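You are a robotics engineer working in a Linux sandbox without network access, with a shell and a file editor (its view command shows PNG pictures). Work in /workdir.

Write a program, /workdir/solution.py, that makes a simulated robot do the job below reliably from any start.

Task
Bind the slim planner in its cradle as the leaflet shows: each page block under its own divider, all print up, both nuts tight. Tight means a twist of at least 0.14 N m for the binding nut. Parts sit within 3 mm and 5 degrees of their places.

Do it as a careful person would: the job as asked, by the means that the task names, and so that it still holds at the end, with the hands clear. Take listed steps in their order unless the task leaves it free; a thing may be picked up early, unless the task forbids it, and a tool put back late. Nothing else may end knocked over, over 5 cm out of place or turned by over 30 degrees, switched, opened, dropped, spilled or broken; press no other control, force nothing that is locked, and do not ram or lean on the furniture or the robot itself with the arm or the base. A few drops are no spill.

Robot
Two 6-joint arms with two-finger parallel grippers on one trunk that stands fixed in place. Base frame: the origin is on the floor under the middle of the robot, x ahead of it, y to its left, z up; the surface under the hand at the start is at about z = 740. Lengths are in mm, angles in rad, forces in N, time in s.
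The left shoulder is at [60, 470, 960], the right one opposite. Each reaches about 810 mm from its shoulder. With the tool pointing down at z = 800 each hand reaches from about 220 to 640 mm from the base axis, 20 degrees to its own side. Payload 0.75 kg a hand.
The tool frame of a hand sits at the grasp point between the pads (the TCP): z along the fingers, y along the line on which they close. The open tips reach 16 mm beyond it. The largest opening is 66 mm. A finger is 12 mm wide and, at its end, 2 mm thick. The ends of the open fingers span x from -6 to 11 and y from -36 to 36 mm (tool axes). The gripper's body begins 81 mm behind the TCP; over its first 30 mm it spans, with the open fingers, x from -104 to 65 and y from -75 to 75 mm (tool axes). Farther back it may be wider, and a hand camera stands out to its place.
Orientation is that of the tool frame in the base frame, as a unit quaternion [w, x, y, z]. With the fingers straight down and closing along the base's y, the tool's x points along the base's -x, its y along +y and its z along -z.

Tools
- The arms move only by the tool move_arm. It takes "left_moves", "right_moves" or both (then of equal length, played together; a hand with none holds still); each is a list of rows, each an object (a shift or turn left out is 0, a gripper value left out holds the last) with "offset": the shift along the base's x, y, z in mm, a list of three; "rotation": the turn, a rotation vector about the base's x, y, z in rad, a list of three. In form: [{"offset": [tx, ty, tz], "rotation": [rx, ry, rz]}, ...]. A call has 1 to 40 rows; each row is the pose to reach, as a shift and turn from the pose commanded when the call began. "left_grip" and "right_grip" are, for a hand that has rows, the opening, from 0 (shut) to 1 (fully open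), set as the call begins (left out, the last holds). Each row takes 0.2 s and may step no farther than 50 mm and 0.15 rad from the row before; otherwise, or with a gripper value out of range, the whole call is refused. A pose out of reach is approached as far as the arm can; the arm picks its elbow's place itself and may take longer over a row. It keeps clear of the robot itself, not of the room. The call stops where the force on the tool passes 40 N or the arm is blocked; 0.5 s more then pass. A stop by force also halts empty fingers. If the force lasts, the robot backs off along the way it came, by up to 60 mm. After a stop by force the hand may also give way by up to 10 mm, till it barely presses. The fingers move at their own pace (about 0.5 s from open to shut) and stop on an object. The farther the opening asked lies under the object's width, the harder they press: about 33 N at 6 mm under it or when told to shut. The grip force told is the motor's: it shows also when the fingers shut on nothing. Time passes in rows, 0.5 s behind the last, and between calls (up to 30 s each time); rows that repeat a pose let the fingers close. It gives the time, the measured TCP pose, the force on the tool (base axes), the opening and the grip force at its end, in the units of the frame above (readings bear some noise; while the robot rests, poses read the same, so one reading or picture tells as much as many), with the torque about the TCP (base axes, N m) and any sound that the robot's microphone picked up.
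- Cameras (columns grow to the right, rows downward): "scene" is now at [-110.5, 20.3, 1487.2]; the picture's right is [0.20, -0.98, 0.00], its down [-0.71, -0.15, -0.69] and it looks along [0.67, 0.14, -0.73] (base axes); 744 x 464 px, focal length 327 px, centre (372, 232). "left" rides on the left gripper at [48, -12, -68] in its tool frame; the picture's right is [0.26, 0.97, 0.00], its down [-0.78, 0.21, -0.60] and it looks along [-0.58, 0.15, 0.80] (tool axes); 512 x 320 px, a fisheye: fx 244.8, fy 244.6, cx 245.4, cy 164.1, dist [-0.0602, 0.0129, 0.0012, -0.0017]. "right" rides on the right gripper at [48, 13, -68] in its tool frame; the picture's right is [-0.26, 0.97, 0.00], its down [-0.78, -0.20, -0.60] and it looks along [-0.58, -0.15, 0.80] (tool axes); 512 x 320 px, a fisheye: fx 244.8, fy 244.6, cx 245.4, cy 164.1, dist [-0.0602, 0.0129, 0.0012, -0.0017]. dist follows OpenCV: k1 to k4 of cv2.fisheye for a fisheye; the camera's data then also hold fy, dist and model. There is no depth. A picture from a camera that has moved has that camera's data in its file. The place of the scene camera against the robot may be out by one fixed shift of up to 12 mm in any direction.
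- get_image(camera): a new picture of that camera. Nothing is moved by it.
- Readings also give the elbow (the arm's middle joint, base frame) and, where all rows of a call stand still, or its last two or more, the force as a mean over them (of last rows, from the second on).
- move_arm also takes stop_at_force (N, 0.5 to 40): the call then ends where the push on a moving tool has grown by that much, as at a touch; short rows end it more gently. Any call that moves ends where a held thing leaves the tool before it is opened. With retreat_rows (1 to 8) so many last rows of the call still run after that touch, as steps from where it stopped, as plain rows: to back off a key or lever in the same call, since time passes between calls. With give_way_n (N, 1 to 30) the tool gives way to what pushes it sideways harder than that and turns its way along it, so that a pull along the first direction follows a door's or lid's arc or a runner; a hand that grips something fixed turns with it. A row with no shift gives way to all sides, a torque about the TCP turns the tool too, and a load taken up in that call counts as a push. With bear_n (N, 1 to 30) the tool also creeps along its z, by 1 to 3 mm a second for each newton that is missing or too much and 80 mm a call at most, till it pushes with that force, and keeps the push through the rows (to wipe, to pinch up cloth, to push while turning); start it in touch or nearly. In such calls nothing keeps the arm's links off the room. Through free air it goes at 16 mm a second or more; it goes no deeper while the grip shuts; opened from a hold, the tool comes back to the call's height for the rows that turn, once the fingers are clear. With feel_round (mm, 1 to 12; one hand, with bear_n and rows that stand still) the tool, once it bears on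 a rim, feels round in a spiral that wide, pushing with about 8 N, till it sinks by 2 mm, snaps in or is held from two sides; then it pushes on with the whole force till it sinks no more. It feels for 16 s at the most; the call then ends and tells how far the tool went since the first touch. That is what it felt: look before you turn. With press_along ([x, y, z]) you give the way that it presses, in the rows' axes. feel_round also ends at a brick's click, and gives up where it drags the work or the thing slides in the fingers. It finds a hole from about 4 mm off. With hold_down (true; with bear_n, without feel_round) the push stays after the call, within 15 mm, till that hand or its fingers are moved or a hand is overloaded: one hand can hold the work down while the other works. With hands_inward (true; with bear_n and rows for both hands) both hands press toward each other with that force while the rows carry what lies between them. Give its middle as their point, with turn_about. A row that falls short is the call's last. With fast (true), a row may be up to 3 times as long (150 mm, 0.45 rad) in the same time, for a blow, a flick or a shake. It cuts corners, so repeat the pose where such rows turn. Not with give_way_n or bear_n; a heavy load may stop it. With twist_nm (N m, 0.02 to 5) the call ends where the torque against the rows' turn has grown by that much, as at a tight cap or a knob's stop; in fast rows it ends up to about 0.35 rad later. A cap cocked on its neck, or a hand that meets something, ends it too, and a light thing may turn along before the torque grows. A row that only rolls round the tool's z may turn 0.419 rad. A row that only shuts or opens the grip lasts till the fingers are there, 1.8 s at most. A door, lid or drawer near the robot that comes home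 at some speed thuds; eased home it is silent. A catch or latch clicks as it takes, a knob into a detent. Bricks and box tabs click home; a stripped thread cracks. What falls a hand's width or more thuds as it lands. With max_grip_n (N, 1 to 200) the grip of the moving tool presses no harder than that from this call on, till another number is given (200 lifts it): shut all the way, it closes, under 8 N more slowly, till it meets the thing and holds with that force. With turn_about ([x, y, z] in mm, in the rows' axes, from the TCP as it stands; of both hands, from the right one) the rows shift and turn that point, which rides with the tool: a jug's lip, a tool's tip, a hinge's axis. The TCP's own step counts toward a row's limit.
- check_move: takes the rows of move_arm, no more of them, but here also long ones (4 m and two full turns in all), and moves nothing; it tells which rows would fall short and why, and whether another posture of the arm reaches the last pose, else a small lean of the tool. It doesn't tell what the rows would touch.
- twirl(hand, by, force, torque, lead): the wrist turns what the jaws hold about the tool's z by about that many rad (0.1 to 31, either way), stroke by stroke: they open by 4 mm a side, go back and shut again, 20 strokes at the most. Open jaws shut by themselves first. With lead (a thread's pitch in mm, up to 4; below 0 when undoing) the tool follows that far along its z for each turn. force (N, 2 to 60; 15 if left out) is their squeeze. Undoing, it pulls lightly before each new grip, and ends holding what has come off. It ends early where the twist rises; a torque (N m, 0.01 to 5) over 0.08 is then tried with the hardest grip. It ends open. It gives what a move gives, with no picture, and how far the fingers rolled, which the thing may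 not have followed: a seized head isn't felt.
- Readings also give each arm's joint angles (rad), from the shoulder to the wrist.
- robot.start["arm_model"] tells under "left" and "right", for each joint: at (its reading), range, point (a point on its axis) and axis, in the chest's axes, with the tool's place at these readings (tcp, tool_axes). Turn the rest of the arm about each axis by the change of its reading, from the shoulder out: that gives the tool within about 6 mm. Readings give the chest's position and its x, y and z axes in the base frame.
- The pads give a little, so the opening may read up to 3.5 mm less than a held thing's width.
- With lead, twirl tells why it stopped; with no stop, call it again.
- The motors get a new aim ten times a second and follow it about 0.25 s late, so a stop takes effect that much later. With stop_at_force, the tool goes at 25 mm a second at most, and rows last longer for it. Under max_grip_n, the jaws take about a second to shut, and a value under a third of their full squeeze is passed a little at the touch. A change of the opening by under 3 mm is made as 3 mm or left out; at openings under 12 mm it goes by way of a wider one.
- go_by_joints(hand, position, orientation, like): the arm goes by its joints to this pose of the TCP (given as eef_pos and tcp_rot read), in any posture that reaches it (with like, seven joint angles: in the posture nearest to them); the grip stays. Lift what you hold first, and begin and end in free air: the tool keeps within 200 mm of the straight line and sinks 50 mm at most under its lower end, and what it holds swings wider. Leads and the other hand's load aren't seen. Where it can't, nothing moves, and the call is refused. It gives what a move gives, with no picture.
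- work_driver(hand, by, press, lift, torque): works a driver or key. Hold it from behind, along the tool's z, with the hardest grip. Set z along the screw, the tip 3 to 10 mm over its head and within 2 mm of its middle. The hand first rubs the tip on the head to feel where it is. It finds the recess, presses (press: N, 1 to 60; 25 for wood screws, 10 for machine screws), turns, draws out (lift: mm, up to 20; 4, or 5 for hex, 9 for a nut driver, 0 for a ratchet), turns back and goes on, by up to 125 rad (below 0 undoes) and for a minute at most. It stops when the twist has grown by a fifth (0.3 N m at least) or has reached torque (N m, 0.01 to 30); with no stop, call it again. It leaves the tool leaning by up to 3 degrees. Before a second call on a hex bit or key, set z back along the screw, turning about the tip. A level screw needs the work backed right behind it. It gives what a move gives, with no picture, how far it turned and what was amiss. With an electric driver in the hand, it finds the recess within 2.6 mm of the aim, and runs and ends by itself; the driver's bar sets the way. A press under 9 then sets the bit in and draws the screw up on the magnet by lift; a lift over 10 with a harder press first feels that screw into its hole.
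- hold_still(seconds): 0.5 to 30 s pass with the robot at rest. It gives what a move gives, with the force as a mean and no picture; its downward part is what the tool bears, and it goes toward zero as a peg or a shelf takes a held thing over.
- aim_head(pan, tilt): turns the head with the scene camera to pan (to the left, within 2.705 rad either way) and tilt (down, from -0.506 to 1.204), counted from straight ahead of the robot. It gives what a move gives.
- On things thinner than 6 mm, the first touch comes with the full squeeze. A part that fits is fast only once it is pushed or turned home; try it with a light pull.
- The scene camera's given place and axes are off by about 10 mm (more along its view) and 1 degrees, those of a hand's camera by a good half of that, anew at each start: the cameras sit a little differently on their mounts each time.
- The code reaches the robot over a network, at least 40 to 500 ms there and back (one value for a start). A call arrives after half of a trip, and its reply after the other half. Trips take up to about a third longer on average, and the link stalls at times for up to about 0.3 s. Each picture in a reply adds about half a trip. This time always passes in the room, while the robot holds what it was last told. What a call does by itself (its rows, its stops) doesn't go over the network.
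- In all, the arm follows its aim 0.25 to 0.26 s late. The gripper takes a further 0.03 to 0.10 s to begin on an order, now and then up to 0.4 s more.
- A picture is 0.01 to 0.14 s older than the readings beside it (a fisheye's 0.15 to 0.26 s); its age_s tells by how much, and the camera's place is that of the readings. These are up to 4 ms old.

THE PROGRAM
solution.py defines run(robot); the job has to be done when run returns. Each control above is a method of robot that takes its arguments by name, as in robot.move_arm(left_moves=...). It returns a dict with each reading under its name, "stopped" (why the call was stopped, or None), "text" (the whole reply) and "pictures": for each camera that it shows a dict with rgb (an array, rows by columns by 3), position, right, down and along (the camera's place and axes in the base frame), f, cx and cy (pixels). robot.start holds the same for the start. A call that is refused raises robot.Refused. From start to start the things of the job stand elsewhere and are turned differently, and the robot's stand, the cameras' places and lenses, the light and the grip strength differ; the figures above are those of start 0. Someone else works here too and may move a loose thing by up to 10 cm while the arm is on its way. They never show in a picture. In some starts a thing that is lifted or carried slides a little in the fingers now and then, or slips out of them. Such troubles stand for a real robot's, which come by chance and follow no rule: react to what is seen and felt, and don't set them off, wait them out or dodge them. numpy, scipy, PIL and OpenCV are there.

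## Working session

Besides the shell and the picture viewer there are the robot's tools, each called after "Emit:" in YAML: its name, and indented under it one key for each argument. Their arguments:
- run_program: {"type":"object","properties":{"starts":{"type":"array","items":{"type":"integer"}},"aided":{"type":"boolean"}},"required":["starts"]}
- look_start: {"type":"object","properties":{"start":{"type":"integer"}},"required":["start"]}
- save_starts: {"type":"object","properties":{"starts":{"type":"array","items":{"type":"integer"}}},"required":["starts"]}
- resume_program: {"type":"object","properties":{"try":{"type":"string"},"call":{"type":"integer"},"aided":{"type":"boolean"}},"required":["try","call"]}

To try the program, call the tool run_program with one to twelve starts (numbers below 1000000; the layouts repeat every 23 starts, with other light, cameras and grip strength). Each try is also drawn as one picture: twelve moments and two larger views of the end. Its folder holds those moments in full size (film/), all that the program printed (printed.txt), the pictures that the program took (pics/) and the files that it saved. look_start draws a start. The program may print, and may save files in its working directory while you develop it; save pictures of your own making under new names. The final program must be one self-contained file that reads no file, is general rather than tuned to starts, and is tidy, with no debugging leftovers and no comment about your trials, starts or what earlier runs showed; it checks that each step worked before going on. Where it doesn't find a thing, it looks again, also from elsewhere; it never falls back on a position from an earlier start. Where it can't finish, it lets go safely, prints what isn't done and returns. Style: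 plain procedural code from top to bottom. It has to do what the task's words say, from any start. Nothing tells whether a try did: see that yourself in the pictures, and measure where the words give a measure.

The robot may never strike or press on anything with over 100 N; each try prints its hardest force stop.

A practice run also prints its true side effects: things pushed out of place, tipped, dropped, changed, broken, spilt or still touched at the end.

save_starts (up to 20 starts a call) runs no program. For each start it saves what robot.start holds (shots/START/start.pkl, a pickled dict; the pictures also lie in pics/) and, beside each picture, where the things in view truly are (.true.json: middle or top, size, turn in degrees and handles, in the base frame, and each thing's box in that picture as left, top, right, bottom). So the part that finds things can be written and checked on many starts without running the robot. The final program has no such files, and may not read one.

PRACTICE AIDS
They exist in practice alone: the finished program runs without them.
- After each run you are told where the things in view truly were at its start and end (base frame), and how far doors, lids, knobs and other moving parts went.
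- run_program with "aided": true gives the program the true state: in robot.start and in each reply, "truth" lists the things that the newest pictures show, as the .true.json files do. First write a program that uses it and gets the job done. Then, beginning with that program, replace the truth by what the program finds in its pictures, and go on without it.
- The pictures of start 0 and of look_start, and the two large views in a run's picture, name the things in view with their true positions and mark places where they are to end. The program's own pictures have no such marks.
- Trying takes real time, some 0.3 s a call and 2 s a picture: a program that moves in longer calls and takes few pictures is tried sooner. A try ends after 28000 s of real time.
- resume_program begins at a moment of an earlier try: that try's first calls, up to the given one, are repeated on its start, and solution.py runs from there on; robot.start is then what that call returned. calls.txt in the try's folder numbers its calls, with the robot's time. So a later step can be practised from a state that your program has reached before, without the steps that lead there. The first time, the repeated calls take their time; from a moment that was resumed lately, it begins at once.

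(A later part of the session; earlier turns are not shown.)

```bash
cd /workdir && cat src/c_sight.py
```

```text
# ---------------------------------------------------------------- pictures

HUES = dict(pink=(353, 22, 0.28), yellow=(50, 14, 0.52), green=(106, 28, 0.3), teal=(173, 20, 0.38), blue=(212, 16, 0.27))
PAINTS = dict(pink=(230, 100, 120), yellow=(250, 210, 40), green=(80, 190, 60), teal=(20, 130, 115), blue=(90, 150, 220))
FINGER_HULL = np.array([[-1.2, 0, 15.6], [8.6, 0, 15.6], [8.6, 2, 15.6], [-1.2, 2, 15.6], [-9, 2, -6], [-18, 3, -40],
                        [-20, 3, -75], [13, 0, -40], [15, -1, -75], [14, 13, -10], [24, 26, -40], [26, 40, -75]])


def project(view, points):
    """The pixels of points given in the camera's axes."""
    lens = view.lens
    if 'dist' not in lens:
        return points[..., :2] / np.maximum(points[..., 2:], 1) * lens['f'] + [lens['cx'], lens['cy']]
    radius = np.hypot(points[..., 0], points[..., 1]) + 1e-9
    angle = np.arctan2(radius, points[..., 2])
    bent = angle * np.polyval([*lens['dist'][::-1], 1], np.minimum(angle, 1.5) ** 2)
    return points[..., :2] * (bent / radius)[..., None] * [lens['f'], lens['fy']] + [lens['cx'], lens['cy']]


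def sample(image, pixels):
    return map_coordinates(image, [pixels[..., 1], pixels[..., 0]], order=1, cval=0.0)


def colour_map(rgb, colour):
    """How much (0 to 1) each pixel has this colour."""
    hue, saturation, _ = cv2.split(cv2.cvtColor(cv2.GaussianBlur(rgb, (0, 0), 0.7) / 255, cv2.COLOR_RGB2HSV))
    red, green, blue = cv2.split(rgb)
    brightest, dullest = np.max([red, green, blue], axis=0), np.min([red, green, blue], axis=0)
    if colour == 'white':
        return np.clip((dullest - 110) / 50, 0, 1) * (saturation < 0.27)
    if colour == 'brass':
        deep = np.clip((saturation - 0.62) / 0.15, 0, 1) * (np.abs(hue - 38) < 26) * (brightest > 25)
        shining = np.clip((hue - 41) / 4, 0, 1) * (hue < 70) * (saturation > 0.3) * (brightest > 170)
        return np.max([deep, shining, np.clip((np.minimum(red, green) - 225) / 15, 0, 1)], axis=0)
    middle, spread, least = HUES[colour]
    strength = (brightest - dullest) * (np.abs((hue - middle + 180) % 360 - 180) < spread) * (saturation > least)
    return np.minimum(strength / np.maximum(cv2.dilate(cv2.blur(strength, (3, 3)), np.ones((11, 11))), 30), 1)


def make_view(picture, camera):
    """A picture with its camera's pose, its map of brass, and the map of where it shows the room."""
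    rgb = np.asarray(picture['rgb'], np.float32)
    clear = np.zeros(rgb.shape[:2], np.float32)
    clear[3:-3, 3:-3] = 1
    return SimpleNamespace(lens=picture, rgb=rgb, camera=camera, clear=clear, brass=colour_map(rgb, 'brass'))


def look(arm):
    """A view from a hand's camera once that has come to rest, with the fingers and the lens's rim masked."""
    order(arm, 'hold_still', seconds=0.5)
    view = make_view(arm.robot.get_image(camera=arm.name)['pictures'][arm.name], tool_pose(arm) @ arm.mount)
    view.arm, view.joints, view.opening = arm, arm.joints.copy(), arm.opening
    mask_fingers(view)
    return view


def mask_fingers(view):
    rows, columns = np.indices(view.clear.shape)
    view.clear[np.hypot(columns - view.lens['cx'], rows - view.lens['cy']) > 242] = 0
    for side in (-1, 1):
        corners = apply(inverse(view.arm.mount), (FINGER_HULL + [0, view.opening / 2, 0]) * [1, side, 1])
        outline = cv2.convexHull(np.round(project(view, corners)).astype(np.int32))
        cv2.fillPoly(view.clear, [outline], 0)
        cv2.polylines(view.clear, [outline], True, 0, 7)


# ---------------------------------------------------------------- fitting outlines to edges

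def find_edges(view, image, pose, points, along, outward, window, least):
    """Where a grey image falls, or a coloured one changes, most steeply across an outline, given in the camera's axes by pose.

    Gives the pixels, the directions across the outline, and which of the points were found."""
    pixels = project(view, apply(pose, points))
    tangent = project(view, apply(pose, points + 0.1 * along)) - pixels
    across = tangent[:, ::-1] * [1, -1] / (np.linalg.norm(tangent, axis=1, keepdims=True) + 1e-9)
    across *= np.sign(np.sum(across * (project(view, apply(pose, points + 0.1 * outward)) - pixels), axis=1))[:, None]
    steps = np.arange(-window - 3, window + 3.01, 0.25)
    profiles = [sample(layer, pixels[:, None] + across[:, None] * steps[:, None]) for layer in np.atleast_3d(image).transpose(2, 0, 1)]
    fall = -4 * gaussian_filter1d(profiles, 3, axis=2, order=1, mode='nearest')
    fall = fall[0] if len(fall) == 1 else np.linalg.norm(fall, axis=0)
    each, peak = np.arange(len(points)), fall[:, 12:-12].argmax(axis=1) + 12
    before, top, after = fall[each, peak - 1], fall[each, peak], fall[each, peak + 1]
    found = (top > least) & (top >= before) & (top >= after)
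    finer = np.clip((after - before) / (2 * (2 * top - before - after) + 1e-9), -1, 1)
    return pixels + across * (steps[peak] + finer / 4)[:, None], across, found


def misses(view, pose, points, edges, across):
    return np.sum((edges - project(view, apply(pose, points))) * across, axis=1)


def solve(residuals, start, sigma, soft, rounds=6):
    """Robust least squares, with the unknowns held to about sigma round zero.

    Gives the unknowns, the residuals, and the information that the residuals hold on the unknowns."""
    unknowns, sigma = np.array(start, float), np.array(sigma, float)
    for _ in range(rounds):
        now = residuals(unknowns)
        slope = np.array([residuals(unknowns + 1e-5 * unit) - now for unit in np.eye(len(sigma))]).T / 1e-5
        weighted = slope / (1 + (now / soft) ** 2)[:, None]
        information = weighted.T @ slope
        unknowns -= np.linalg.solve(information + np.diag(sigma ** -2), weighted.T @ now + unknowns / sigma ** 2)
    return unknowns, residuals(unknowns), information


def finger_outline(opening):
    """Points on the fingers' outline as the hand's camera sees it, with their directions along it and outward."""
    rows = [([x, 0, 15.6], [1, 0, 0], [0, 0, 1]) for x in np.linspace(1.3, 6.1, 4)]
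    rows += [([-1.2 - 0.36 * t, 0.1 * t, 15.6 - t], [-0.36, 0.1, -1], [-1, -0.3, 0]) for t in np.arange(2, 26, 2)]
    rows += [([8.6 + 0.2 * t, 1.96 + 0.43 * t, 15.6 - t], [0.2, 0.43, -1], [0.5, 1, 0.5]) for t in np.arange(2, 20, 1.5)]
    one = np.array(rows, float)
    one[:, 0, 1] += opening / 2
    return np.concatenate([one, one * [1, -1, 1]]).transpose(1, 0, 2)


def fit_mount(arm, views):
    """Finds how the camera sits on the hand from views of the fingers at several openings; tells whether it did."""
    outlines = [finger_outline(view.opening) for view in views]
    images = [-view.rgb.mean(axis=2) for view in views]
    best = None
    for start in itertools.product((0, -6, 6), (0, -6, 6), (0, -8, 8)):
        change = np.r_[start, 0, 0, 0]
        for window in (16, 10, 5, 2.5):
            edges = [find_edges(view, image, inverse(arm.mount @ twist(change)), *outline, window, 12)
                     for view, image, outline in zip(views, images, outlines)]

            def residuals(six):
                pose = inverse(arm.mount @ twist(six))
                return np.concatenate([misses(view, pose, outline[0], pixels, across)[found] / 0.5
                                       for view, outline, (pixels, across, found) in zip(views, outlines, edges)])

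            change, left, information = solve(residuals, change, [8] * 3 + [0.01] * 3, window / 3)
        share = np.sum(np.abs(left) < 1.2) / sum(len(outline[0]) for outline in outlines)
        if best is None or share > best[0]:
            best = share, change, information
        if share > 0.8:
            break
    if best[0] < 0.6:
        return False
    arm.finger_fit = arm.mount = arm.mount @ twist(best[1])
    arm.finger_weight = weigher(best[2], [0.1] * 3 + [0.0005] * 3, [8] * 3 + [0.01] * 3)
    return True


def weigher(information, floor, ceiling):
    """The matrix that turns errors into standard deviations, which are kept between floor and ceiling."""
    spread = np.linalg.inv(information + np.diag(np.power(ceiling, -2.0))) + np.diag(np.square(floor))
    return np.linalg.inv(np.linalg.cholesky(spread))


# ---------------------------------------------------------------- the sheets
# A sheet's pose lies in the middle of its printed face, with x along it and y toward its holes.

POST_SPAN, HOLE_RADIUS, POST_HEIGHT = 100.0, 3.25, 48.0
PAGE = (-71.0, 61.0, -24.2, 10.8)
TAB_LENGTH, TAB_WIDTH = 34.0, 8.0


def oblong(left, right, low, high):
    """Points on an oblong's sides, each with its outward direction."""
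    rows = [([x, y, 0], [0, out, 0]) for y, out in ((low, -1), (high, 1)) for x in np.arange(left + 4, right - 3.9, 3.5)]
    return rows + [([x, y, 0], [out, 0, 0]) for x, out in ((left, -1), (right, 1)) for y in np.arange(low + 3, high - 2.9, 2.5)]


def make_sheet(name, colour, size, tab=None):
    length, width, thickness = size
    holes = np.array([[x, 21.0 if 'cover' in name else 17.5, 0.0] for x in (-POST_SPAN / 2, POST_SPAN / 2)])
    spokes = [turn('z', angle)[:3, 0] for angle in np.arange(14) * np.pi / 7]
    features = {'rim': oblong(-length / 2, length / 2, -width / 2, width / 2)}
    if tab is not None:
        features['rim'] = [(at, out) for at, out in features['rim'] if out[1] >= 0 or abs(at[0] - tab) > TAB_LENGTH / 2 + 3]
    if 'block' in name:
        features = {'rim': [(at, out) for at, out in features['rim'] if out[1] >= 0], 'page': oblong(*PAGE)}
    if name != 'back cover':
        features['hole'] = [(hole + HOLE_RADIUS * spoke, -spoke) for hole in holes for spoke in spokes]
    points, outward = np.array(sum(features.values(), []), float).transpose(1, 0, 2)
    kind = np.array([kind for kind, rows in features.items() for _ in rows])
    return SimpleNamespace(name=name, colour=colour, length=length, width=width, thickness=thickness, tab=tab, holes=holes,
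                           points=points, outward=outward, kind=kind, pose=None)


def leaflet_order():
    """The sheets from the bottom of the planner to its top."""
    sheets = [make_sheet('back cover', 'teal', (156, 60, 3))]
    for colour, tab in (('pink', -54), ('yellow', -18), ('green', 18), ('blue', 54)):
        sheets += [make_sheet(colour + ' block', colour, (148, 51, 7)), make_sheet(colour + ' divider', colour, (148, 51, 2), tab)]
    return sheets + [make_sheet('front cover', 'teal', (156, 60, 3))]


def pattern(sheet, x, y):
    """How much the sheet's colour, and white, speak for it at these places of its face."""
    beyond = np.maximum(np.abs(x) - sheet.length / 2, np.abs(y) - sheet.width / 2)
    if sheet.tab is not None:
        beyond = np.minimum(beyond, np.maximum(np.abs(x - sheet.tab) - TAB_LENGTH / 2, np.abs(y + sheet.width / 2) - TAB_WIDTH))
    colour = np.clip(-beyond, -1, 1) * (beyond < 9)
    colour[np.hypot(np.abs(x) - POST_SPAN / 2, y - sheet.holes[0, 1]) < HOLE_RADIUS] = -4
    if 'block' not in sheet.name:
        return {sheet.colour: colour, 'white': np.minimum(colour, 0)}
    page = (x > PAGE[0]) & (x < PAGE[1]) & (y > PAGE[2]) & (y < PAGE[3])
    return {sheet.colour: np.where(page, -0.7, np.where(colour > 0, 2 * colour, colour)), 'white': np.where(page, 0.7, -0.3 * np.abs(colour))}


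def search(view, sheet, guess, reach, swing, allowed=None):
    """The level pose within reach (mm) and swing (rad) of guess that suits the sheet's colours best, and how well (0 to 1).

    With allowed, only those places count for which it gives true."""
    cell, half = (2.0, 46) if reach < 150 else (3.0, 31)
    count = int(reach / cell) + half
    x, y = np.meshgrid(*[np.arange(-count, count + 1) * cell] * 2, indexing='ij')
    places = np.stack([x, y, 0 * x], axis=-1) + guess[:3, 3]
    pixels = project(view, apply(inverse(view.camera), places))
    clear = sample(view.clear, pixels) * (allowed(places) if allowed else True)
    middle = np.s_[count - half:count + half + 1, count - half:count + half + 1]
    maps, best = {}, (-np.inf,)
    for angle in heading(guess) + np.linspace(-swing, swing, 2 * int(swing / 0.06) + 1):
        cos, sin = np.cos(angle), np.sin(angle)
        weights = pattern(sheet, cos * x[middle] + sin * y[middle], cos * y[middle] - sin * x[middle])
        maps = maps or {name: sample(colour_map(view.rgb, name), pixels) * clear for name in weights}
        score = sum(cv2.matchTemplate(maps[name], weight.astype(np.float32), cv2.TM_CCORR) for name, weight in weights.items())
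        i, j = np.unravel_index(score.argmax(), score.shape)
        if score[i, j] > best[0]:
            best = score[i, j], i, j, angle, sum(np.maximum(weight, 0) for weight in weights.values())
    score, i, j, angle, wanted = best
    seen = max(np.sum(wanted * clear[i:i + 2 * half + 1, j:j + 2 * half + 1]), 0.45 * wanted.sum())
    return shift(*places[i + half, j + half]) @ turn('z', angle), score / seen


def contrast(view, sheet):
    """An image in which the sheet is bright against its holes and what lies round it."""
    if sheet.name == 'front cover':
        return view.rgb[..., 1] - np.minimum(view.rgb[..., 0], view.rgb[..., 2])
    paint = np.subtract(PAINTS[sheet.colour], np.mean(PAINTS[sheet.colour]))
    return view.rgb @ np.float32(paint / np.linalg.norm(paint))


def fit_sheet(view, sheet, guess, sigma, windows=(9, 5, 3, 2)):
    """Fits the sheet's outline and holes, with its pose held to about sigma (in its own axes) round guess.

    Gives the pose, the share of the outline in view that agrees, the same for the holes, and the information on the pose."""
    start, change, on_page = inverse(view.camera) @ guess, np.zeros(7), sheet.kind == 'page'
    along = np.cross(sheet.outward, [0, 0, 1])
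    layers = [(~on_page, contrast(view, sheet))] + [(on_page, view.rgb.min(axis=2))] * int(on_page.any())
    pixels, across, found = np.zeros((len(along), 2)), np.zeros((len(along), 2)), np.zeros(len(along), bool)
    for window in windows:
        pose = start @ twist(change)
        for own, image in layers:
            pixels[own], across[own], found[own] = find_edges(view, image, pose, sheet.points[own], along[own],
                                                              sheet.outward[own], window, 4)
        expected = project(view, apply(pose, sheet.points))
        flank = -misses(view, pose, sheet.points - [0, 0, sheet.thickness], expected, across)
        shown = (sample(view.clear, expected) > 0.99) & ((flank < 0.7) | (sheet.kind != 'rim'))
        used = shown & found

        def residuals(seven):
            return (misses(view, start @ twist(seven), sheet.points[used], pixels[used], across[used]) - seven[6]) / 0.5

        change, left, information = solve(residuals, change, [*sigma, 0.3], window / 2.5)
    good = np.zeros(len(used), bool)
    good[used] = np.abs(left) < 1.8
    information = information[:6, :6] - np.outer(information[6, :6], information[6, :6]) / (information[6, 6] + 0.3 ** -2)
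    return SimpleNamespace(pose=guess @ twist(change), share=good.sum() / max(shown.sum(), 0.4 * len(shown)),
                           holes=np.sum(good & (sheet.kind == 'hole')) / 28, information=information)


def covers(thing, places, margin=0.0):
    """Which of the places lie over or under a flat, oblong thing."""
    return (np.abs(apply(inverse(thing.pose), places)[..., :2]) < np.add([thing.length / 2, thing.width / 2], margin)).all(axis=-1)


def sight(view, sheet, guess, reach, swing, sigma, allowed=None):
    """Searches for a sheet and fits it, either way round. Gives the fit, or None if the view does not show it well."""
    pose, score = search(view, sheet, guess, reach, swing, allowed)
    if score < 0.35:
        return None
    fits = [fit_sheet(view, sheet, pose @ turn('z', angle), sigma) for angle in (0, np.pi)]
    fit = fits[1] if fits[1].holes > fits[0].holes + 0.3 else fits[0]
    return fit if fit.share > 0.7 else None


def see_mat(view, mat):
    """Brings the pose of the board's dark mat up to date from those of its edges that a view shows close by."""
    points, outward = np.array(oblong(-mat.length / 2, mat.length / 2, -mat.width / 2, mat.width / 2)).transpose(1, 0, 2)
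    start, change = inverse(view.camera) @ mat.pose, np.zeros(3)
    for window in (20, 8, 3):
        pose = start @ shift(*change[:2]) @ turn('z', change[2])
        pixels, across, found = find_edges(view, -view.rgb[..., 0], pose, points, np.cross(outward, [0, 0, 1]), outward, window, 12)
        used = found & (sample(view.clear, pixels) > 0.99) & (np.linalg.norm(apply(pose, points), axis=1) < 230)

        def residuals(three):
            return misses(view, start @ shift(*three[:2]) @ turn('z', three[2]), points[used], pixels[used], across[used]) / 1.5

        change, _, _ = solve(residuals, change, [4, 4, 0.01], window / 8)
    mat.pose = mat.pose @ shift(*change[:2]) @ turn('z', change[2])


# ---------------------------------------------------------------- the nuts
# A nut's pose lies in its middle, with z along its bore.

NUT_RADIUS, NUT_HEIGHT, BORE_RADIUS = 10.0, 10.0, 2.5
SPOKES = np.array([turn('z', angle)[:3, 0] for angle in np.arange(28) * np.pi / 14])


def brass_spots(view, middle, reach, allowed=None):
    """The places within reach of middle where the view shows a patch of brass of a nut's size, the likeliest first."""
    x, y = np.meshgrid(*[np.arange(-reach - 20, reach + 20.1, 2.0)] * 2, indexing='ij')
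    places = np.stack([x, y, 0 * x], axis=-1) + middle
    pixels = project(view, apply(inverse(view.camera), places))
    brass = sample(view.brass * view.clear, pixels) * (allowed(places) if allowed else True)
    radius = 2.0 * np.hypot(*np.indices((21, 21)) - 10)
    disc, ring = radius < NUT_RADIUS, (radius > 15) & (radius < 21)
    score = cv2.filter2D(np.float32(brass), -1, disc / disc.sum() - 1.5 * ring / ring.sum())
    peaks = (score > 0.2) & (score == cv2.dilate(score, np.ones((11, 11))))
    return places[peaks][np.argsort(-score[peaks])]


def nut_outline(view, pose):
    """Points on the edges that a nut shows to a view, with their directions along and outward, and which are the bore's."""
    eye = apply(inverse(pose), view.camera[:3, 3])
    up, toward = np.array([0, 0, np.sign(eye[2])]), eye * [1, 1, 0] / np.hypot(*eye[:2])
    sides = SPOKES[(SPOKES @ eye - NUT_RADIUS) > 0.12 * np.linalg.norm(eye)]
    rings = [(SPOKES, NUT_RADIUS, 1), (sides, NUT_RADIUS, -1), (SPOKES[::2] if abs(eye[2]) > 0.3 * np.linalg.norm(eye) else [], BORE_RADIUS, 1)]
    rows = [(radius * spoke + face * up * NUT_HEIGHT / 2, np.cross(spoke, up), spoke + face * up)
            for spokes, radius, face in rings for spoke in spokes]
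    bore = np.arange(len(rows)) >= len(SPOKES) + len(sides)
    if np.hypot(*eye[:2]) > 0.5 * np.linalg.norm(eye):
        angle = np.arccos(NUT_RADIUS / np.hypot(*eye[:2]))
        flanks = [apply(turn('z', side * angle), toward) for side in (-1, 1)]
        rows += [(NUT_RADIUS * flank + z * up, up, flank) for flank in flanks for z in (-2.5, 0, 2.5)]
    return *np.array(rows).transpose(1, 0, 2), np.r_[bore, np.zeros(len(rows) - len(bore), bool)]


def fit_nut(view, guess, sigma, windows=(4, 2.5, 1.5)):
    """Fits a nut's edges, with its pose held to about sigma (in its own axes) round guess.

    Gives the pose, and the share of the edges in view that agrees."""
    start, change, image = inverse(view.camera) @ guess, np.zeros(7), np.dstack([view.rgb, 60 * view.brass])
    for window in windows:
        points, along, outward, bore = nut_outline(view, guess @ twist(change))
        pixels, across, found = find_edges(view, image, start @ twist(change), points, along, outward, window, 5)
        shown = sample(view.clear, pixels) > 0.99
        used = shown & found

        def residuals(seven):
            return (misses(view, start @ twist(seven), points[used], pixels[used], across[used]) - seven[6] * bore[used]) / 0.5

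        change, left, _ = solve(residuals, change, [*sigma, 0.5], window / 2, rounds=4)
    return SimpleNamespace(pose=guess @ twist(change), share=np.sum(np.abs(left) < 1.5) / max(shown.sum(), 0.5 * len(shown)))


def nut_likeness(view, pose):
    """How well (up to 1) the brass in a view fills a nut's silhouette, keeps within it, and leaves its bore dark."""
    camera = inverse(view.camera) @ pose
    rims = [project(view, apply(camera, NUT_RADIUS * SPOKES + [0, 0, z])) for z in (-NUT_HEIGHT / 2, NUT_HEIGHT / 2)]
    hull = cv2.convexHull(np.float32(np.concatenate(rims)))[:, 0]
    middle = hull.mean(axis=0)
    inside, outside = (sample(view.brass, middle + (hull - middle) * scale).mean() for scale in (0.85, 1.2))
    face = np.sign(apply(inverse(pose), view.camera[:3, 3])[2]) * NUT_HEIGHT / 2
    bore, ring = (sample(view.rgb[..., 0], project(view, apply(camera, radius * SPOKES + [0, 0, face]))).mean() for radius in (1.2, 5))
    return 0.7 * (inside - outside) + 0.3 * (1 - bore / (ring + 1))


def see_nut(view, spot, floor):
    """The pose of a nut near a spot, be it flat, leaning or on edge, on a surface at about this height; or None."""
    ray, guesses = spot - view.camera[:3, 3], []
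    for lean, count in ((0, 1), (0.55, 12), (1.05, 12), (np.pi / 2, 12)):
        height = floor + NUT_RADIUS * np.sin(lean) + NUT_HEIGHT / 2 * np.cos(lean)
        middle = shift(*spot + ray * (height - spot[2]) / ray[2])
        turns = [turn('z', angle) @ turn('y', lean) for angle in np.arange(count) * 2 * np.pi / count]
        turns.sort(key=lambda turned: -nut_likeness(view, middle @ turned))
        guesses += [max((shift(x, y) @ middle @ turned for x in (-2, -1, 0, 1, 2) for y in (-2, -1, 0, 1, 2)),
                        key=lambda pose: nut_likeness(view, pose)) for turned in turns[:3]]
    fits = [fit_nut(view, guess, [3, 3, 3, *[0.15 if tilt(guess) else 0.002] * 2, 0.001]) for guess in guesses]
    scores = [fit.share + nut_likeness(view, fit.pose) + 0.1 * (tilt(fit.pose) < 0.05) for fit in fits]
    return fits[np.argmax(scores)].pose if max(scores) > 1.1 else None


def see_tip(view, tip):
    """Where the tip of a post lies, from its brass against the cover within 7 mm of this pose; None if it is not seen."""
    x, y = np.meshgrid(*[np.arange(-80, 81) * 0.15] * 2, indexing='ij')
    pixels = project(view, apply(inverse(view.camera) @ tip, np.stack([x, y, 0 * x], axis=-1)))
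    brass = np.clip(sample(view.rgb[..., 0] - view.rgb[..., 2], pixels) / 45, 0, 1)
    eye, middle = apply(inverse(tip), view.camera[:3, 3]), np.s_[47:-47, 47:-47]
    off_axis = np.min([np.hypot(x[middle] - share * eye[0], y[middle] - share * eye[1]) for share in np.arange(1, 10) / eye[2]], axis=0)
    post, ring = off_axis < BORE_RADIUS, (off_axis > BORE_RADIUS) & (off_axis < 4)
    score = cv2.matchTemplate(brass, np.float32(post / post.sum() - ring / ring.sum()), cv2.TM_CCORR)
    i, j = np.unravel_index(score.argmax(), score.shape)
    return tip @ shift(x[i + 33, j + 33], y[i + 33, j + 33]) if score[i, j] > 0.45 else None


def tip_in_bore(view, nut):
    """How bright the middle of the bore is, a little way down, against the nut's face."""
    def brightness(radius, z):
        return sample(view.rgb[..., 0], project(view, apply(inverse(view.camera) @ nut, radius * SPOKES + [0, 0, z]))).mean()

    return brightness(0.7, 0.5) / brightness(4.5, NUT_HEIGHT / 2)


# ---------------------------------------------------------------- calibration

def calibrate(arms, sheets, sightings):
    """Fits the joints' zero errors, the cameras' mounts and the sheets' level poses to all sightings (view, sheet, fit)."""
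    measured = [(inverse(fit.pose) @ view.camera, weigher(fit.information / 3, [0.2] * 3 + [0.002] * 3, [30] * 3 + [0.3] * 3))
                for view, _, fit in sightings]
    views = list({id(view): view for view, _, _ in sightings}.values())
    starts = [sheet.pose for sheet in sheets]

    def residuals(unknowns):
        errors = []
        for arm, own in zip(arms, unknowns[:12 * len(arms)].reshape(-1, 12)):
            arm.zero, arm.mount = own[:6], arm.finger_fit @ twist(own[6:])
            errors.append(arm.finger_weight @ own[6:])
        for sheet, start, own in zip(sheets, starts, unknowns[12 * len(arms):].reshape(-1, 4)):
            sheet.pose = shift(*own[:3]) @ start @ turn('z', own[3])
        for view in views:
            view.camera = forward(view.arm, view.joints + view.arm.zero)[0] @ view.arm.mount
        for (view, sheet, _), (camera, weight) in zip(sightings, measured):
            error = camera @ inverse(view.camera) @ sheet.pose
            rotation = (error[[2, 0, 1], [1, 2, 0]] - error[[1, 2, 0], [2, 0, 1]]) / 2
            errors.append(weight @ np.r_[error[:3, 3], rotation])
        return np.concatenate(errors)

    sigma = ([0.06] * 6 + [8] * 3 + [0.02] * 3) * len(arms) + [40, 40, 10, 0.2] * len(sheets)
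    unknowns = np.zeros(len(sigma))
    for soft in (100, 10, 2.5):
        unknowns, left, _ = solve(residuals, unknowns, sigma, soft, rounds=3)
    return left
```

```bash
cd /workdir && cat dev/hooks.py dev/lib.py dev/full.py dev/exp.py dev/sc.py dev/mv.py dev/b.sh
```

```text
# ===== development hooks (not part of the final program)
import pickle, time, traceback, os, copy
from PIL import Image
np.set_printoptions(precision=2, suppress=True, linewidth=200)
class Disk:
    def __init__(s,n): s.n=n
    def append(s,x):
        with open(s.n,'ab') as f: pickle.dump(x,f)
MOVES=Disk('moves.pks'); LOG=Disk('log.pks'); TAG=['']; CALLS=[0]
def dump():
    import resource; print('END calls',CALLS[0],'rss',resource.getrusage(resource.RUSAGE_SELF).ru_maxrss//1024,'cpu',round(time.process_time()),'wall',round(time.time()-T0),'recoveries',FAILS[0])
T0=time.time()
def truths(reply): return reply.get('truth') or []
_look=look
def look(arm):
    v=_look(arm)
    LOG.append(dict(kind='view',tag=TAG[0],call=CALLS[0],arm=arm.name,pic=v.lens,joints=v.joints,opening=v.opening,zero=arm.zero.copy(),mount=arm.mount.copy()))
    return v
class Spy:
    def __init__(s,robot): s.r=robot; s.start=robot.start; s.Refused=robot.Refused; s.truth=None
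    def __getattr__(s,n):
        f=getattr(s.r,n)
        def g(*a,**k):
            CALLS[0]+=1; r=f(*a,**k)
            if r.get('truth'): s.truth=r['truth']
            if n=='move_arm': MOVES.append(dict(tag=TAG[0],call=CALLS[0],reply={k:v for k,v in r.items() if k not in('pictures','truth','text')}))
            if n=='get_image' and k.get('camera')=='scene': LOG.append(dict(kind='scene',tag=TAG[0],call=CALLS[0],pic=r['pictures']['scene']))
            t=r.get('text','')
            for line in t.split('\n'):
                if any(w in line.lower() for w in('sound','heard','thud','click','crack')): print('   SOUND',CALLS[0],line[:200])
            return r
        return g
_send=send; AIMS=Disk('aims.pks')
def send(arm,aims,**k):
    before=arm.joints.copy(),arm.aim.copy()
    try: _send(arm,aims,**k)
    finally: AIMS.append(dict(call=CALLS[0],tag=TAG[0],arm=arm.name,before=before[0],aim0=before[1],aims=np.array(aims),joints=arm.joints.copy(),aim=arm.aim.copy(),opening=arm.opening,grip=k.get(arm.name+'_grip')))
def save_state(w,name):
    keep=[(a,a.robot) for a in w.arms]; r=w.robot; w.robot=None
    for a in w.arms: a.robot=None; a.reply={k:v for k,v in a.reply.items() if k not in('pictures',)}
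    pickle.dump((w,CALLS[0]),open(f'state_{name}.pkl','wb')); print('STATE',name,f'({time.time()-T0:.0f}s)',end=' ')
    w.robot=r
    for a,x in keep: a.robot=x
def load_state(robot,path):
    w,CALLS[0]=pickle.load(open(path,'rb')); w.robot=robot
    for a in w.arms: a.robot=robot
    return w
def six(p):
    g=gap(p,np.eye(4)); return np.r_[g[:3],np.degrees(g[3:])]
def true_of(robot,kind,near):
    c=[t for t in (robot.truth or []) if kind in t['name']]
    return min(c,key=lambda t:np.linalg.norm(np.array(t['centre'][:2])-near[:2])) if c else None
job=run
def run(robot):
    robot=Spy(robot)
    import sys
    out=sys.stdout; sys.stdout=open('trace.txt','w',buffering=1)
    try: main(robot)
    except Abort as e: print('ABORT',e)
    except Exception: traceback.print_exc(file=sys.stdout)
    dump(); sys.stdout.close(); sys.stdout=out
    lines=open('trace.txt').read().split('\n')
    print('\n'.join([l[l.index('Trying')-7:][:90] for l in lines if 'Trying again' in l][:6]+[l[-150:] for l in lines[-4:] if l and 'Trying' not in l and 'stroke' not in l]))
def traced(name,fmt=None):
    f=globals()[name]
    def g(*a,**k):
        old=TAG[0]; TAG[0]=name
        try: r=f(*a,**k)
        finally: TAG[0]=old
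        if fmt:
            try: print(f'  [{CALLS[0]}] {name}',fmt(r,*a,**k))
            except Exception as e: print('fmt',name,repr(e))
        return r
    globals()[name]=g
traced('approach',lambda r,w,s:f'{r[0].name} tip {apply(r[1],FINGER_TIP)[[0,2]]} rest {None if r[2] is None else six(r[2])[[0,1,5]].round()}')
_see_held=see_held
def see_held(a,s,h):
    old=TAG[0]; TAG[0]=old+' see_held'; r=_see_held(a,s,h); TAG[0]=old
    if r is None: print(f'  [{CALLS[0]}] {old} LOST open {a.opening}')
    elif np.abs(six(inverse(h)@r)).max()>2: print(f'  [{CALLS[0]}] {old} slid {six(inverse(h)@r).round(1)} open {a.opening}')
    return r
traced('start_on_posts',lambda r,a,s,h,t:f'{r[1]} {six(inverse(t)@tool_pose(a)@r[0]@shift(0,s.holes[0,1],-s.thickness)).round(1)}')
traced('see_planner',lambda r,w,a:f'{six(inverse(w.back.pose)@a.planner)}')
traced('relocate',lambda r,w,s:f'{six(s.pose)}')
traced('shows_on_stack'); traced('lower_on_posts'); traced('lay_down',lambda r,*a:'')
_settle=settle
def settle(arm,goal,tol,held=np.eye(4),tries=10,**k):
    c=CALLS[0]; r=_settle(arm,goal,tol,held,tries,**k)
    if not r: print(f'  [{CALLS[0]}] settle failed',tol,six(inverse(goal)@tool_pose(arm)@held))
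    return r
def resume(robot,path):
    w=load_state(robot,path)
    for a in w.arms: take_reading(a,robot.start)
    return w
def crop_log(tag): TAG[0]=tag
def tr(robot,*names,near=None):
    print('   TRUE',' | '.join(f"{t['name'][-9:]} {t['centre']} yaw {t['yaw']} tilt {t['tilt']} z {t['foot_top_z']}"+''.join(f' {k}={v}' for k,v in t.items() if k not in('name','centre','size','yaw','tilt','foot_top_z')) for t in robot.truth or [] if any(n in t['name'] for n in names) and (near is None or np.hypot(t['centre'][0]-near[0],t['centre'][1]-near[1])<45)))
traced('find_nut',lambda r,w:f'{six(r)}')
traced('approach_nut',lambda r,w:f'{r[0].name} {r[1][:3,3]} tilt {np.degrees(tilt(r[1])):.0f} pitch {r[2]} heading {np.degrees(heading(r[3])):.0f} j {joints_for(r[0],r[3])}')
for n in ('start_on_post','screw_down','take_nut','lay_flat','put_nut_on'): traced(n)
traced('press_down'); traced('let_go')

def checkpoint(name,label):
    f=globals()[name]
    def g(w,*a):
        save_state(w,f'{CALLS[0]}'); print(label(w,*a)); return f(w,*a)
    globals()[name]=g
checkpoint('bind_sheet',lambda w,s:s.name); checkpoint('put_nut_on',lambda w,p:f'nut {p[0]}'); checkpoint('screw_down',lambda w,p:f'screw {p[0]}')
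def cal_debug(sightings,errors): print('   calib',len(sightings),np.median(np.abs(errors)).round(2),np.percentile(np.abs(errors),90).round(2),'z',np.mean([s.pose[2,3]-s.thickness for _,s,_ in sightings]).round(1))

class Abort(Exception): pass
_recover=recover; FAILS=[0]; MAXFAIL=[5]
def recover(w,t):
    FAILS[0]+=1; print(f'[{CALLS[0]}]',end=' ')
    if FAILS[0]>MAXFAIL[0]: raise Abort(str(t))
    _recover(w,t)
def go_on(w):
    for sheet in list(w.loose): bind_sheet(w,sheet)
    posts=w.back.holes[::-1]
    for post in posts: put_nut_on(w,post)
    for post in [*posts,posts[0]]: persist(w,tighten,post)
    for a in w.arms: let_go(w,a); park(a)
import glob,sys,pickle,time
sys.path.insert(0,'/workdir/dev')
exec(''.join(open(f).read() for f in sorted(glob.glob('/workdir/src/*.py'))))
from PIL import Image
from plot import grid, scatter
np.set_printoptions(precision=2,suppress=True,linewidth=200)
START=pickle.load(open('/workdir/shots/0/start.pkl','rb'))
def new_arm(name): return make_arm(SimpleNamespace(start=START),name)
def old_view(arm,e):
    take_reading(arm,e['prev']); v=make_view(e['pic'],tool_pose(arm)@arm.mount); v.arm,v.joints,v.opening=arm,arm.joints.copy(),arm.opening; mask_fingers(v); return v
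def old_pics(s): return [e for e in pickle.load(open(f'/workdir/runs/009_start{s}/log.pkl','rb')) if e['kind']=='pic']
def draw(view,items,k=1,mask=True,crop=None):
    im=view.rgb.copy()
    if mask: im[...,2]+=60*(1-view.clear)
    im=np.clip(im,0,255).astype(np.uint8)
    if k!=1: im=cv2.resize(im,None,fx=k,fy=k,interpolation=cv2.INTER_CUBIC)
    for P,c in items:
        for u in project(view,apply(inverse(view.camera),P)).reshape(-1,2):
            u=np.round((u+.5)*k-.5).astype(int)
            if 0<=u[0]<im.shape[1] and 0<=u[1]<im.shape[0]: im[u[1],u[0]]=c
    return im
def ortho(view,pose,L=90,W=45,k=5,pts=None):
    x,y=np.meshgrid(np.arange(-L,L,1/k),np.arange(W,-W,-1/k))
    px=project(view,apply(inverse(view.camera)@pose,np.stack([x,y,0*x],-1))).astype(np.float32)
    o=np.clip(cv2.remap(view.rgb,px[...,0],px[...,1],cv2.INTER_CUBIC),0,255).astype(np.uint8)
    if pts is not None:
        for p in pts: cv2.circle(o,(int(round((p[0]+L)*k)),int(round((W-p[1])*k))),1,(255,0,0),-1)
    return o
def entries(run,name='log'):
    import os
    if os.path.exists(f'/workdir/runs/{run}/{name}.pkl'):
        yield from pickle.load(open(f'/workdir/runs/{run}/{name}.pkl','rb')); return
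    f=open(f'/workdir/runs/{run}/{name}.pks','rb')
    while True:
        try: yield pickle.load(f)
        except EOFError: return
def view_of(e):
    arm=new_arm(e['arm']); arm.zero,arm.mount,arm.joints,arm.opening=e['zero'],e['mount'],e['joints'],e['opening']
    v=make_view(e['pic'],tool_pose(arm)@arm.mount); v.arm,v.joints,v.opening,v.tag,v.call=arm,e['joints'],e['opening'],e['tag'],e['call']; mask_fingers(v); return v
def load_views(run,a=0,b=10**9): return [view_of(e) for e in entries(run) if e['kind']=='view' and a<=e['call']<=b]
def state(run,n): return pickle.load(open(f'/workdir/runs/{run}/state_{n}.pkl','rb'))[0]
def lab(im,t):
    im=np.ascontiguousarray(im); cv2.putText(im,t,(4,14),0,.5,(255,255,0)); return im
def main(robot):
    global DEBUG; DEBUG=cal_debug
    job(robot)
    print('SUMMARY calls',CALLS[0])
def main(robot):
    arms=[make_arm(robot,n) for n in('left','right')]
    for arm in arms: jump(arm, shift(330, 400 * arm.side, 950) @ turn('z', np.pi) @ leaning(0))
    for arm in arms:
        for name,q in (('far',[0.0,1.02,0.72,-0.35,1.08,0.9]),('near',[0.0,0.7,1.4,0.3,0.8,0.2])):
            q=np.array(q); t=forward(arm,q)[0]; print(arm.name,name,t[:3,3])
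            jump(arm,shift(z=60)@t); TAG[0]='go'
            send(arm,[q+friction_lead(arm,q,0)]*2)
            mid=q+friction_lead(arm,q,0); amp=np.array([0.012,0.05,0.025,0.016,0.016,0.016])
            TAG[0]=name
            for u in list(np.linspace(0,-1,3)[1:])+list(np.linspace(-1,1,11)[1:])+list(np.linspace(1,-1,11)[1:]):
                send(arm,[mid+u*amp]*2)
            TAG[0]=name+' hold'
            for way in (1,-1):
                step=way*np.array([0.01,0.02,0.01,0.01,0.01,0.01])
                move_joints(arm,step); send(arm,[arm.aim]*5,**{arm.name+'_grip':0.3}); send(arm,[arm.aim]*5,**{arm.name+'_grip':0.5}); set_grip(arm,20,wait=5); set_grip(arm,31)
            TAG[0]='go'; jump(arm,shift(z=100)@t)
exec(open('/workdir/dev/lib.py').read())
run,a,b,post=sys.argv[1],int(sys.argv[2]),int(sys.argv[3]),int(sys.argv[4])
sts=sorted(int(f.split('_')[-1][:-4]) for f in glob.glob(f'/workdir/runs/{run}/state_*.pkl') if f.split('_')[-1][:-4].isdigit())
w=state(run,sts[0]); arm=max(w.arms, key=lambda arm: widest_swing(arm, tip_of(arm, w.back.holes[1]))); name=arm.name
tip=tip_of(arm,w.back.holes[post])
for m in entries(run,'moves'):
    if a<=m['call']<=b:
        r=m['reply']; take_reading(arm,r); t=tool_pose(arm); f=apply(t,TURN_POINT)-tip[:3,3]
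        lev=t@inverse(leaning(-TURN_PITCH)); ang=(heading(lev)-bearing(arm,tip))%(2*np.pi)-np.pi
        print(m['call'],f.round(1),'own',(lev[:3,:3].T@f)[:2].round(1),'ang %.2f tilt %.1f %.1f'%(ang,*np.degrees(lev[2,:2])),'F',r[name+'_wrist_force'],r[name+'_grip_width'],r['stopped'] or '')
exec(open('/workdir/dev/lib.py').read())
import os
run,name,a,b=sys.argv[1],sys.argv[2],int(sys.argv[3]),int(sys.argv[4])
sts=sorted(int(f.split('_')[-1][:-4]) for f in glob.glob(f'/workdir/runs/{run}/state_*.pkl') if f.split('_')[-1][:-4].isdigit())
w=state(run,sts[0]); arm=[x for x in w.arms if x.name==name][0]
for m in entries(run,'moves'):
    if a<=m['call']<=b:
        r=m['reply']; take_reading(arm,r); t=tool_pose(arm); f=apply(t,FINGER_TIP)
        print(m['call'],m['tag'][:12],r['time_s'],'tip',f.round(1),'head %.1f roll %.1f pitch %.1f'%(np.degrees(heading(t)),np.degrees(np.arcsin(t[2,1])),np.degrees(np.arcsin(t[2,0]))),'F',r[name+'_wrist_force'],'T',r[name+'_wrist_torque'],r[name+'_grip_width'],r['stopped'] or '')
print(arm.planner[:3,3],np.degrees(heading(arm.planner)))
cd /workdir; cat src/*.py dev/hooks.py ${1:-dev/exp.py} > solution.py; python3 -m py_compile solution.py
```

View /workdir/start0/pics/000_scene.png

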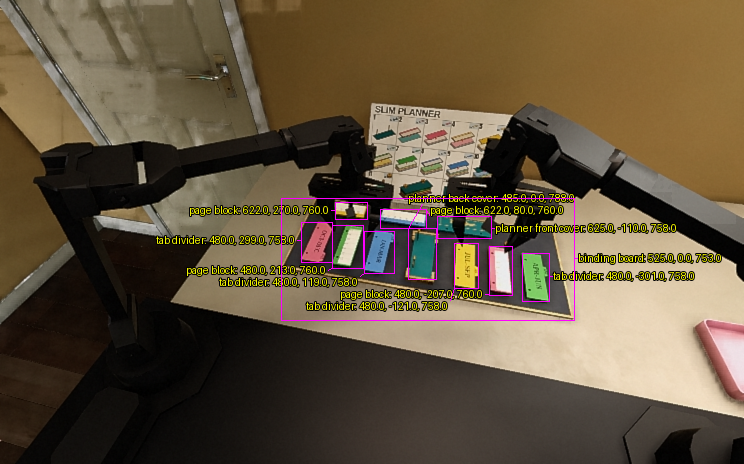

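```bash
cd /workdir && ls runs/036_start6 | head -50; ls runs/036_start6/film | head -20; tail -c 3500 runs/036_start6/trace.txt 2>/dev/null || tail -c 3500 runs/036_start6/printed.txt
```

```text
calls.txt
film
film.png
log.pks
moves.pks
pics
printed.txt
solution.py
state_1269.pkl
state_130.pkl
state_1523.pkl
state_1700.pkl
state_201.pkl
state_258.pkl
state_327.pkl
state_376.pkl
state_421.pkl
state_462.pkl
state_537.pkl
state_574.pkl
state_634.pkl
state_693.pkl
00_0s.png
01_73s.png
02_210s.png
03_399s.png
04_680s.png
05_938s.png
06_1202s.png
07_1546s.png
08_1746s.png
09_1976s.png
10_2429s.png
11_2755s.png
.7] 1.0 0.77
STATE 693 (1098s) nut -50.0
   on post [-0.6 -2.2  3. ] 0.38 -0.63
  [708] find_nut [ 490.04 -394.45  749.43  -71.92   65.3    74.24]
  [723] find_nut [ 490.01 -394.1   748.45  -70.39   65.59   73.44]
  [738] find_nut [ 489.94 -394.24  748.07  -71.93   64.83   74.74]
  [973] find_nut [ 490.1  -393.99  748.91  -69.05   65.83   72.71]
  [990] find_nut [ 489.35 -394.52  749.61  -72.26   64.97   74.69]
  [1005] find_nut [ 489.59 -394.28  749.74  -71.97   64.55   75.04]
  [1020] find_nut [ 490.33 -394.23  750.23  -71.45   65.59   73.79]
  [1035] find_nut [ 489.93 -394.6   749.47  -72.43   65.81   73.87]
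[1041] Trying again: a nut does not stay in place.
   on post [-0.4 -2.5  3.3] 0.4 -0.58
  [1082] find_nut [ 442.12 -126.02  758.71  100.08    0.23 -149.36]
  [1158] find_nut [609.67 -74.23 758.53  47.85  47.72 -80.65]
[1158] Trying again: no grip reaches a nut.
   on post [-0.3 -2.   1.3] 0.33 -0.72
  [1178] find_nut [ 489.89 -394.41  749.77  -72.85   64.7    75.15]
  [1189] approach_nut right [ 489.34 -394.45  749.54] tilt 90 pitch -1.0 heading -83 j [ 0.4   0.74  1.63 -0.56  1.02 -0.89]
   on post [-0.4 -2.3  2.4] 0.29 -0.57
  [1216] find_nut [ 561.13 -248.96  759.15   -0.     -0.   -145.8 ]
  [1226] approach_nut right [ 560.67 -248.97  757.15] tilt 0 pitch 0.58 heading -26 j [ 0.59  0.78  1.51 -0.77  0.69 -1.5 ]
   dip (0, 0) [-0.04 -0.74  2.73] 1.0 [ 2.    0.37 13.23] 1
   on post [ 0.3 -0.8  3.7] 0.98 0.76
STATE 1269 (1963s) screw 50.0
   on post [0.2 0.2 0.5] 0.83 0.72
   stroke 0 -0.02 0.06;   stroke 1 -0.02 -0.04;   stroke 2 -0.02 0.06;   on post [-0.8  0.5  0.2] 0.88 0.5
   stroke 3 -0.02 -0.07;   stroke 4 -0.02 -0.11;   stroke 5 -0.02 -0.02;   on post [-0.4  0.5 -0.8] 0.85 0.49
   stroke 6 -0.02 0.04;   stroke 7 -0.02 0.02;   stroke 8 -0.02 0.01;   on post [-0.5 -0.5 -1. ] 0.88 0.62
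   stroke 9 -0.02 -0.05;   stroke 10 -0.02 -0.01;   stroke 11 -0.02 -0.06;   on post [-0.4 -0.1 -2. ] 0.9 0.64
   stroke 12 -0.02 -0.06;   stroke 13 -0.02 -0.04;   stroke 14 -0.02 -0.01;   on post [ 0.1 -0.3 -2.6] 0.92 0.7
   stroke 15 -0.02 0.06;   stroke 16 -0.02 -0.04;   stroke 17 -0.02 -0.06;   on post [ 0.9 -1.  -3.2] 0.77 0.59
   stroke 18 -0.02 -0.0;   stroke 19 -0.02 -0.0;  [1460] settle failed (1.2, 1.3, 0.025, 0.1) [ 2.06  1.22  0.5  -0.7   0.59 -0.39]
   stroke 20 -0.02 -0.01;   on post [ 1.1 -1.2 -3.7] 0.75 0.6
   stroke 21 -0.02 -0.04;   stroke 22 -0.02 -0.03;   stroke 23 -0.02 0.08;   on post [ 1.3 -1.3 -4.5] 0.78 0.5
   stroke 24 -0.02 0.4;   stroke 25 -0.02 0.31;   on post [ 1.4 -2.2 -4.4] 0.8 0.49
STATE 1523 (3328s) screw -50.0
   on post [ 0.4 -1.5  1. ] 0.93 0.83
   stroke 0 -0.01 0.08;   stroke 1 -0.01 -0.08;   stroke 2 -0.01 0.04;   on post [ 0.9 -1.9 -0. ] 0.98 0.88
   stroke 3 -0.01 0.04;   stroke 4 -0.01 -0.02;   stroke 5 -0.01 0.09;   on post [ 1.  -2.5 -0.9] 0.97 0.84
   stroke 6 -0.01 0.03;   stroke 7 -0.01 0.01;   stroke 8 -0.01 -0.01;   on post [ 2.4 -2.1 -2.8] 0.49 0.83
   stroke 9 -0.01 -0.03;   stroke 10 -0.01 0.04;   stroke 11 -0.01 0.0;   on post [ 1.4 -3.3 -3.1] 0.93 0.81
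   stroke 12 -0.01 -0.05;   stroke 13 -0.01 -0.01;   stroke 14 -0.01 -0.02;   on post [ 1.1 -2.9 -3.9] 0.86 0.71
   stroke 15 -0.01 0.43;   stroke 16 -0.01 0.4;   on post [ 2.1 -2.6 -4. ] 0.86 0.68
STATE 1700 (4346s) screw 50.0
   on post [ 1.6 -3.7 -4.3] 0.87 0.55
   stroke 0 0.01 0.35;   stroke 1 0.01 0.29;   on post [ 2.1 -3.6 -3.8] 0.75 0.44
The planner is bound.
SUMMARY calls 1742
END calls 1742 rss 220 cpu 97 wall 4525 recoveries 3
```

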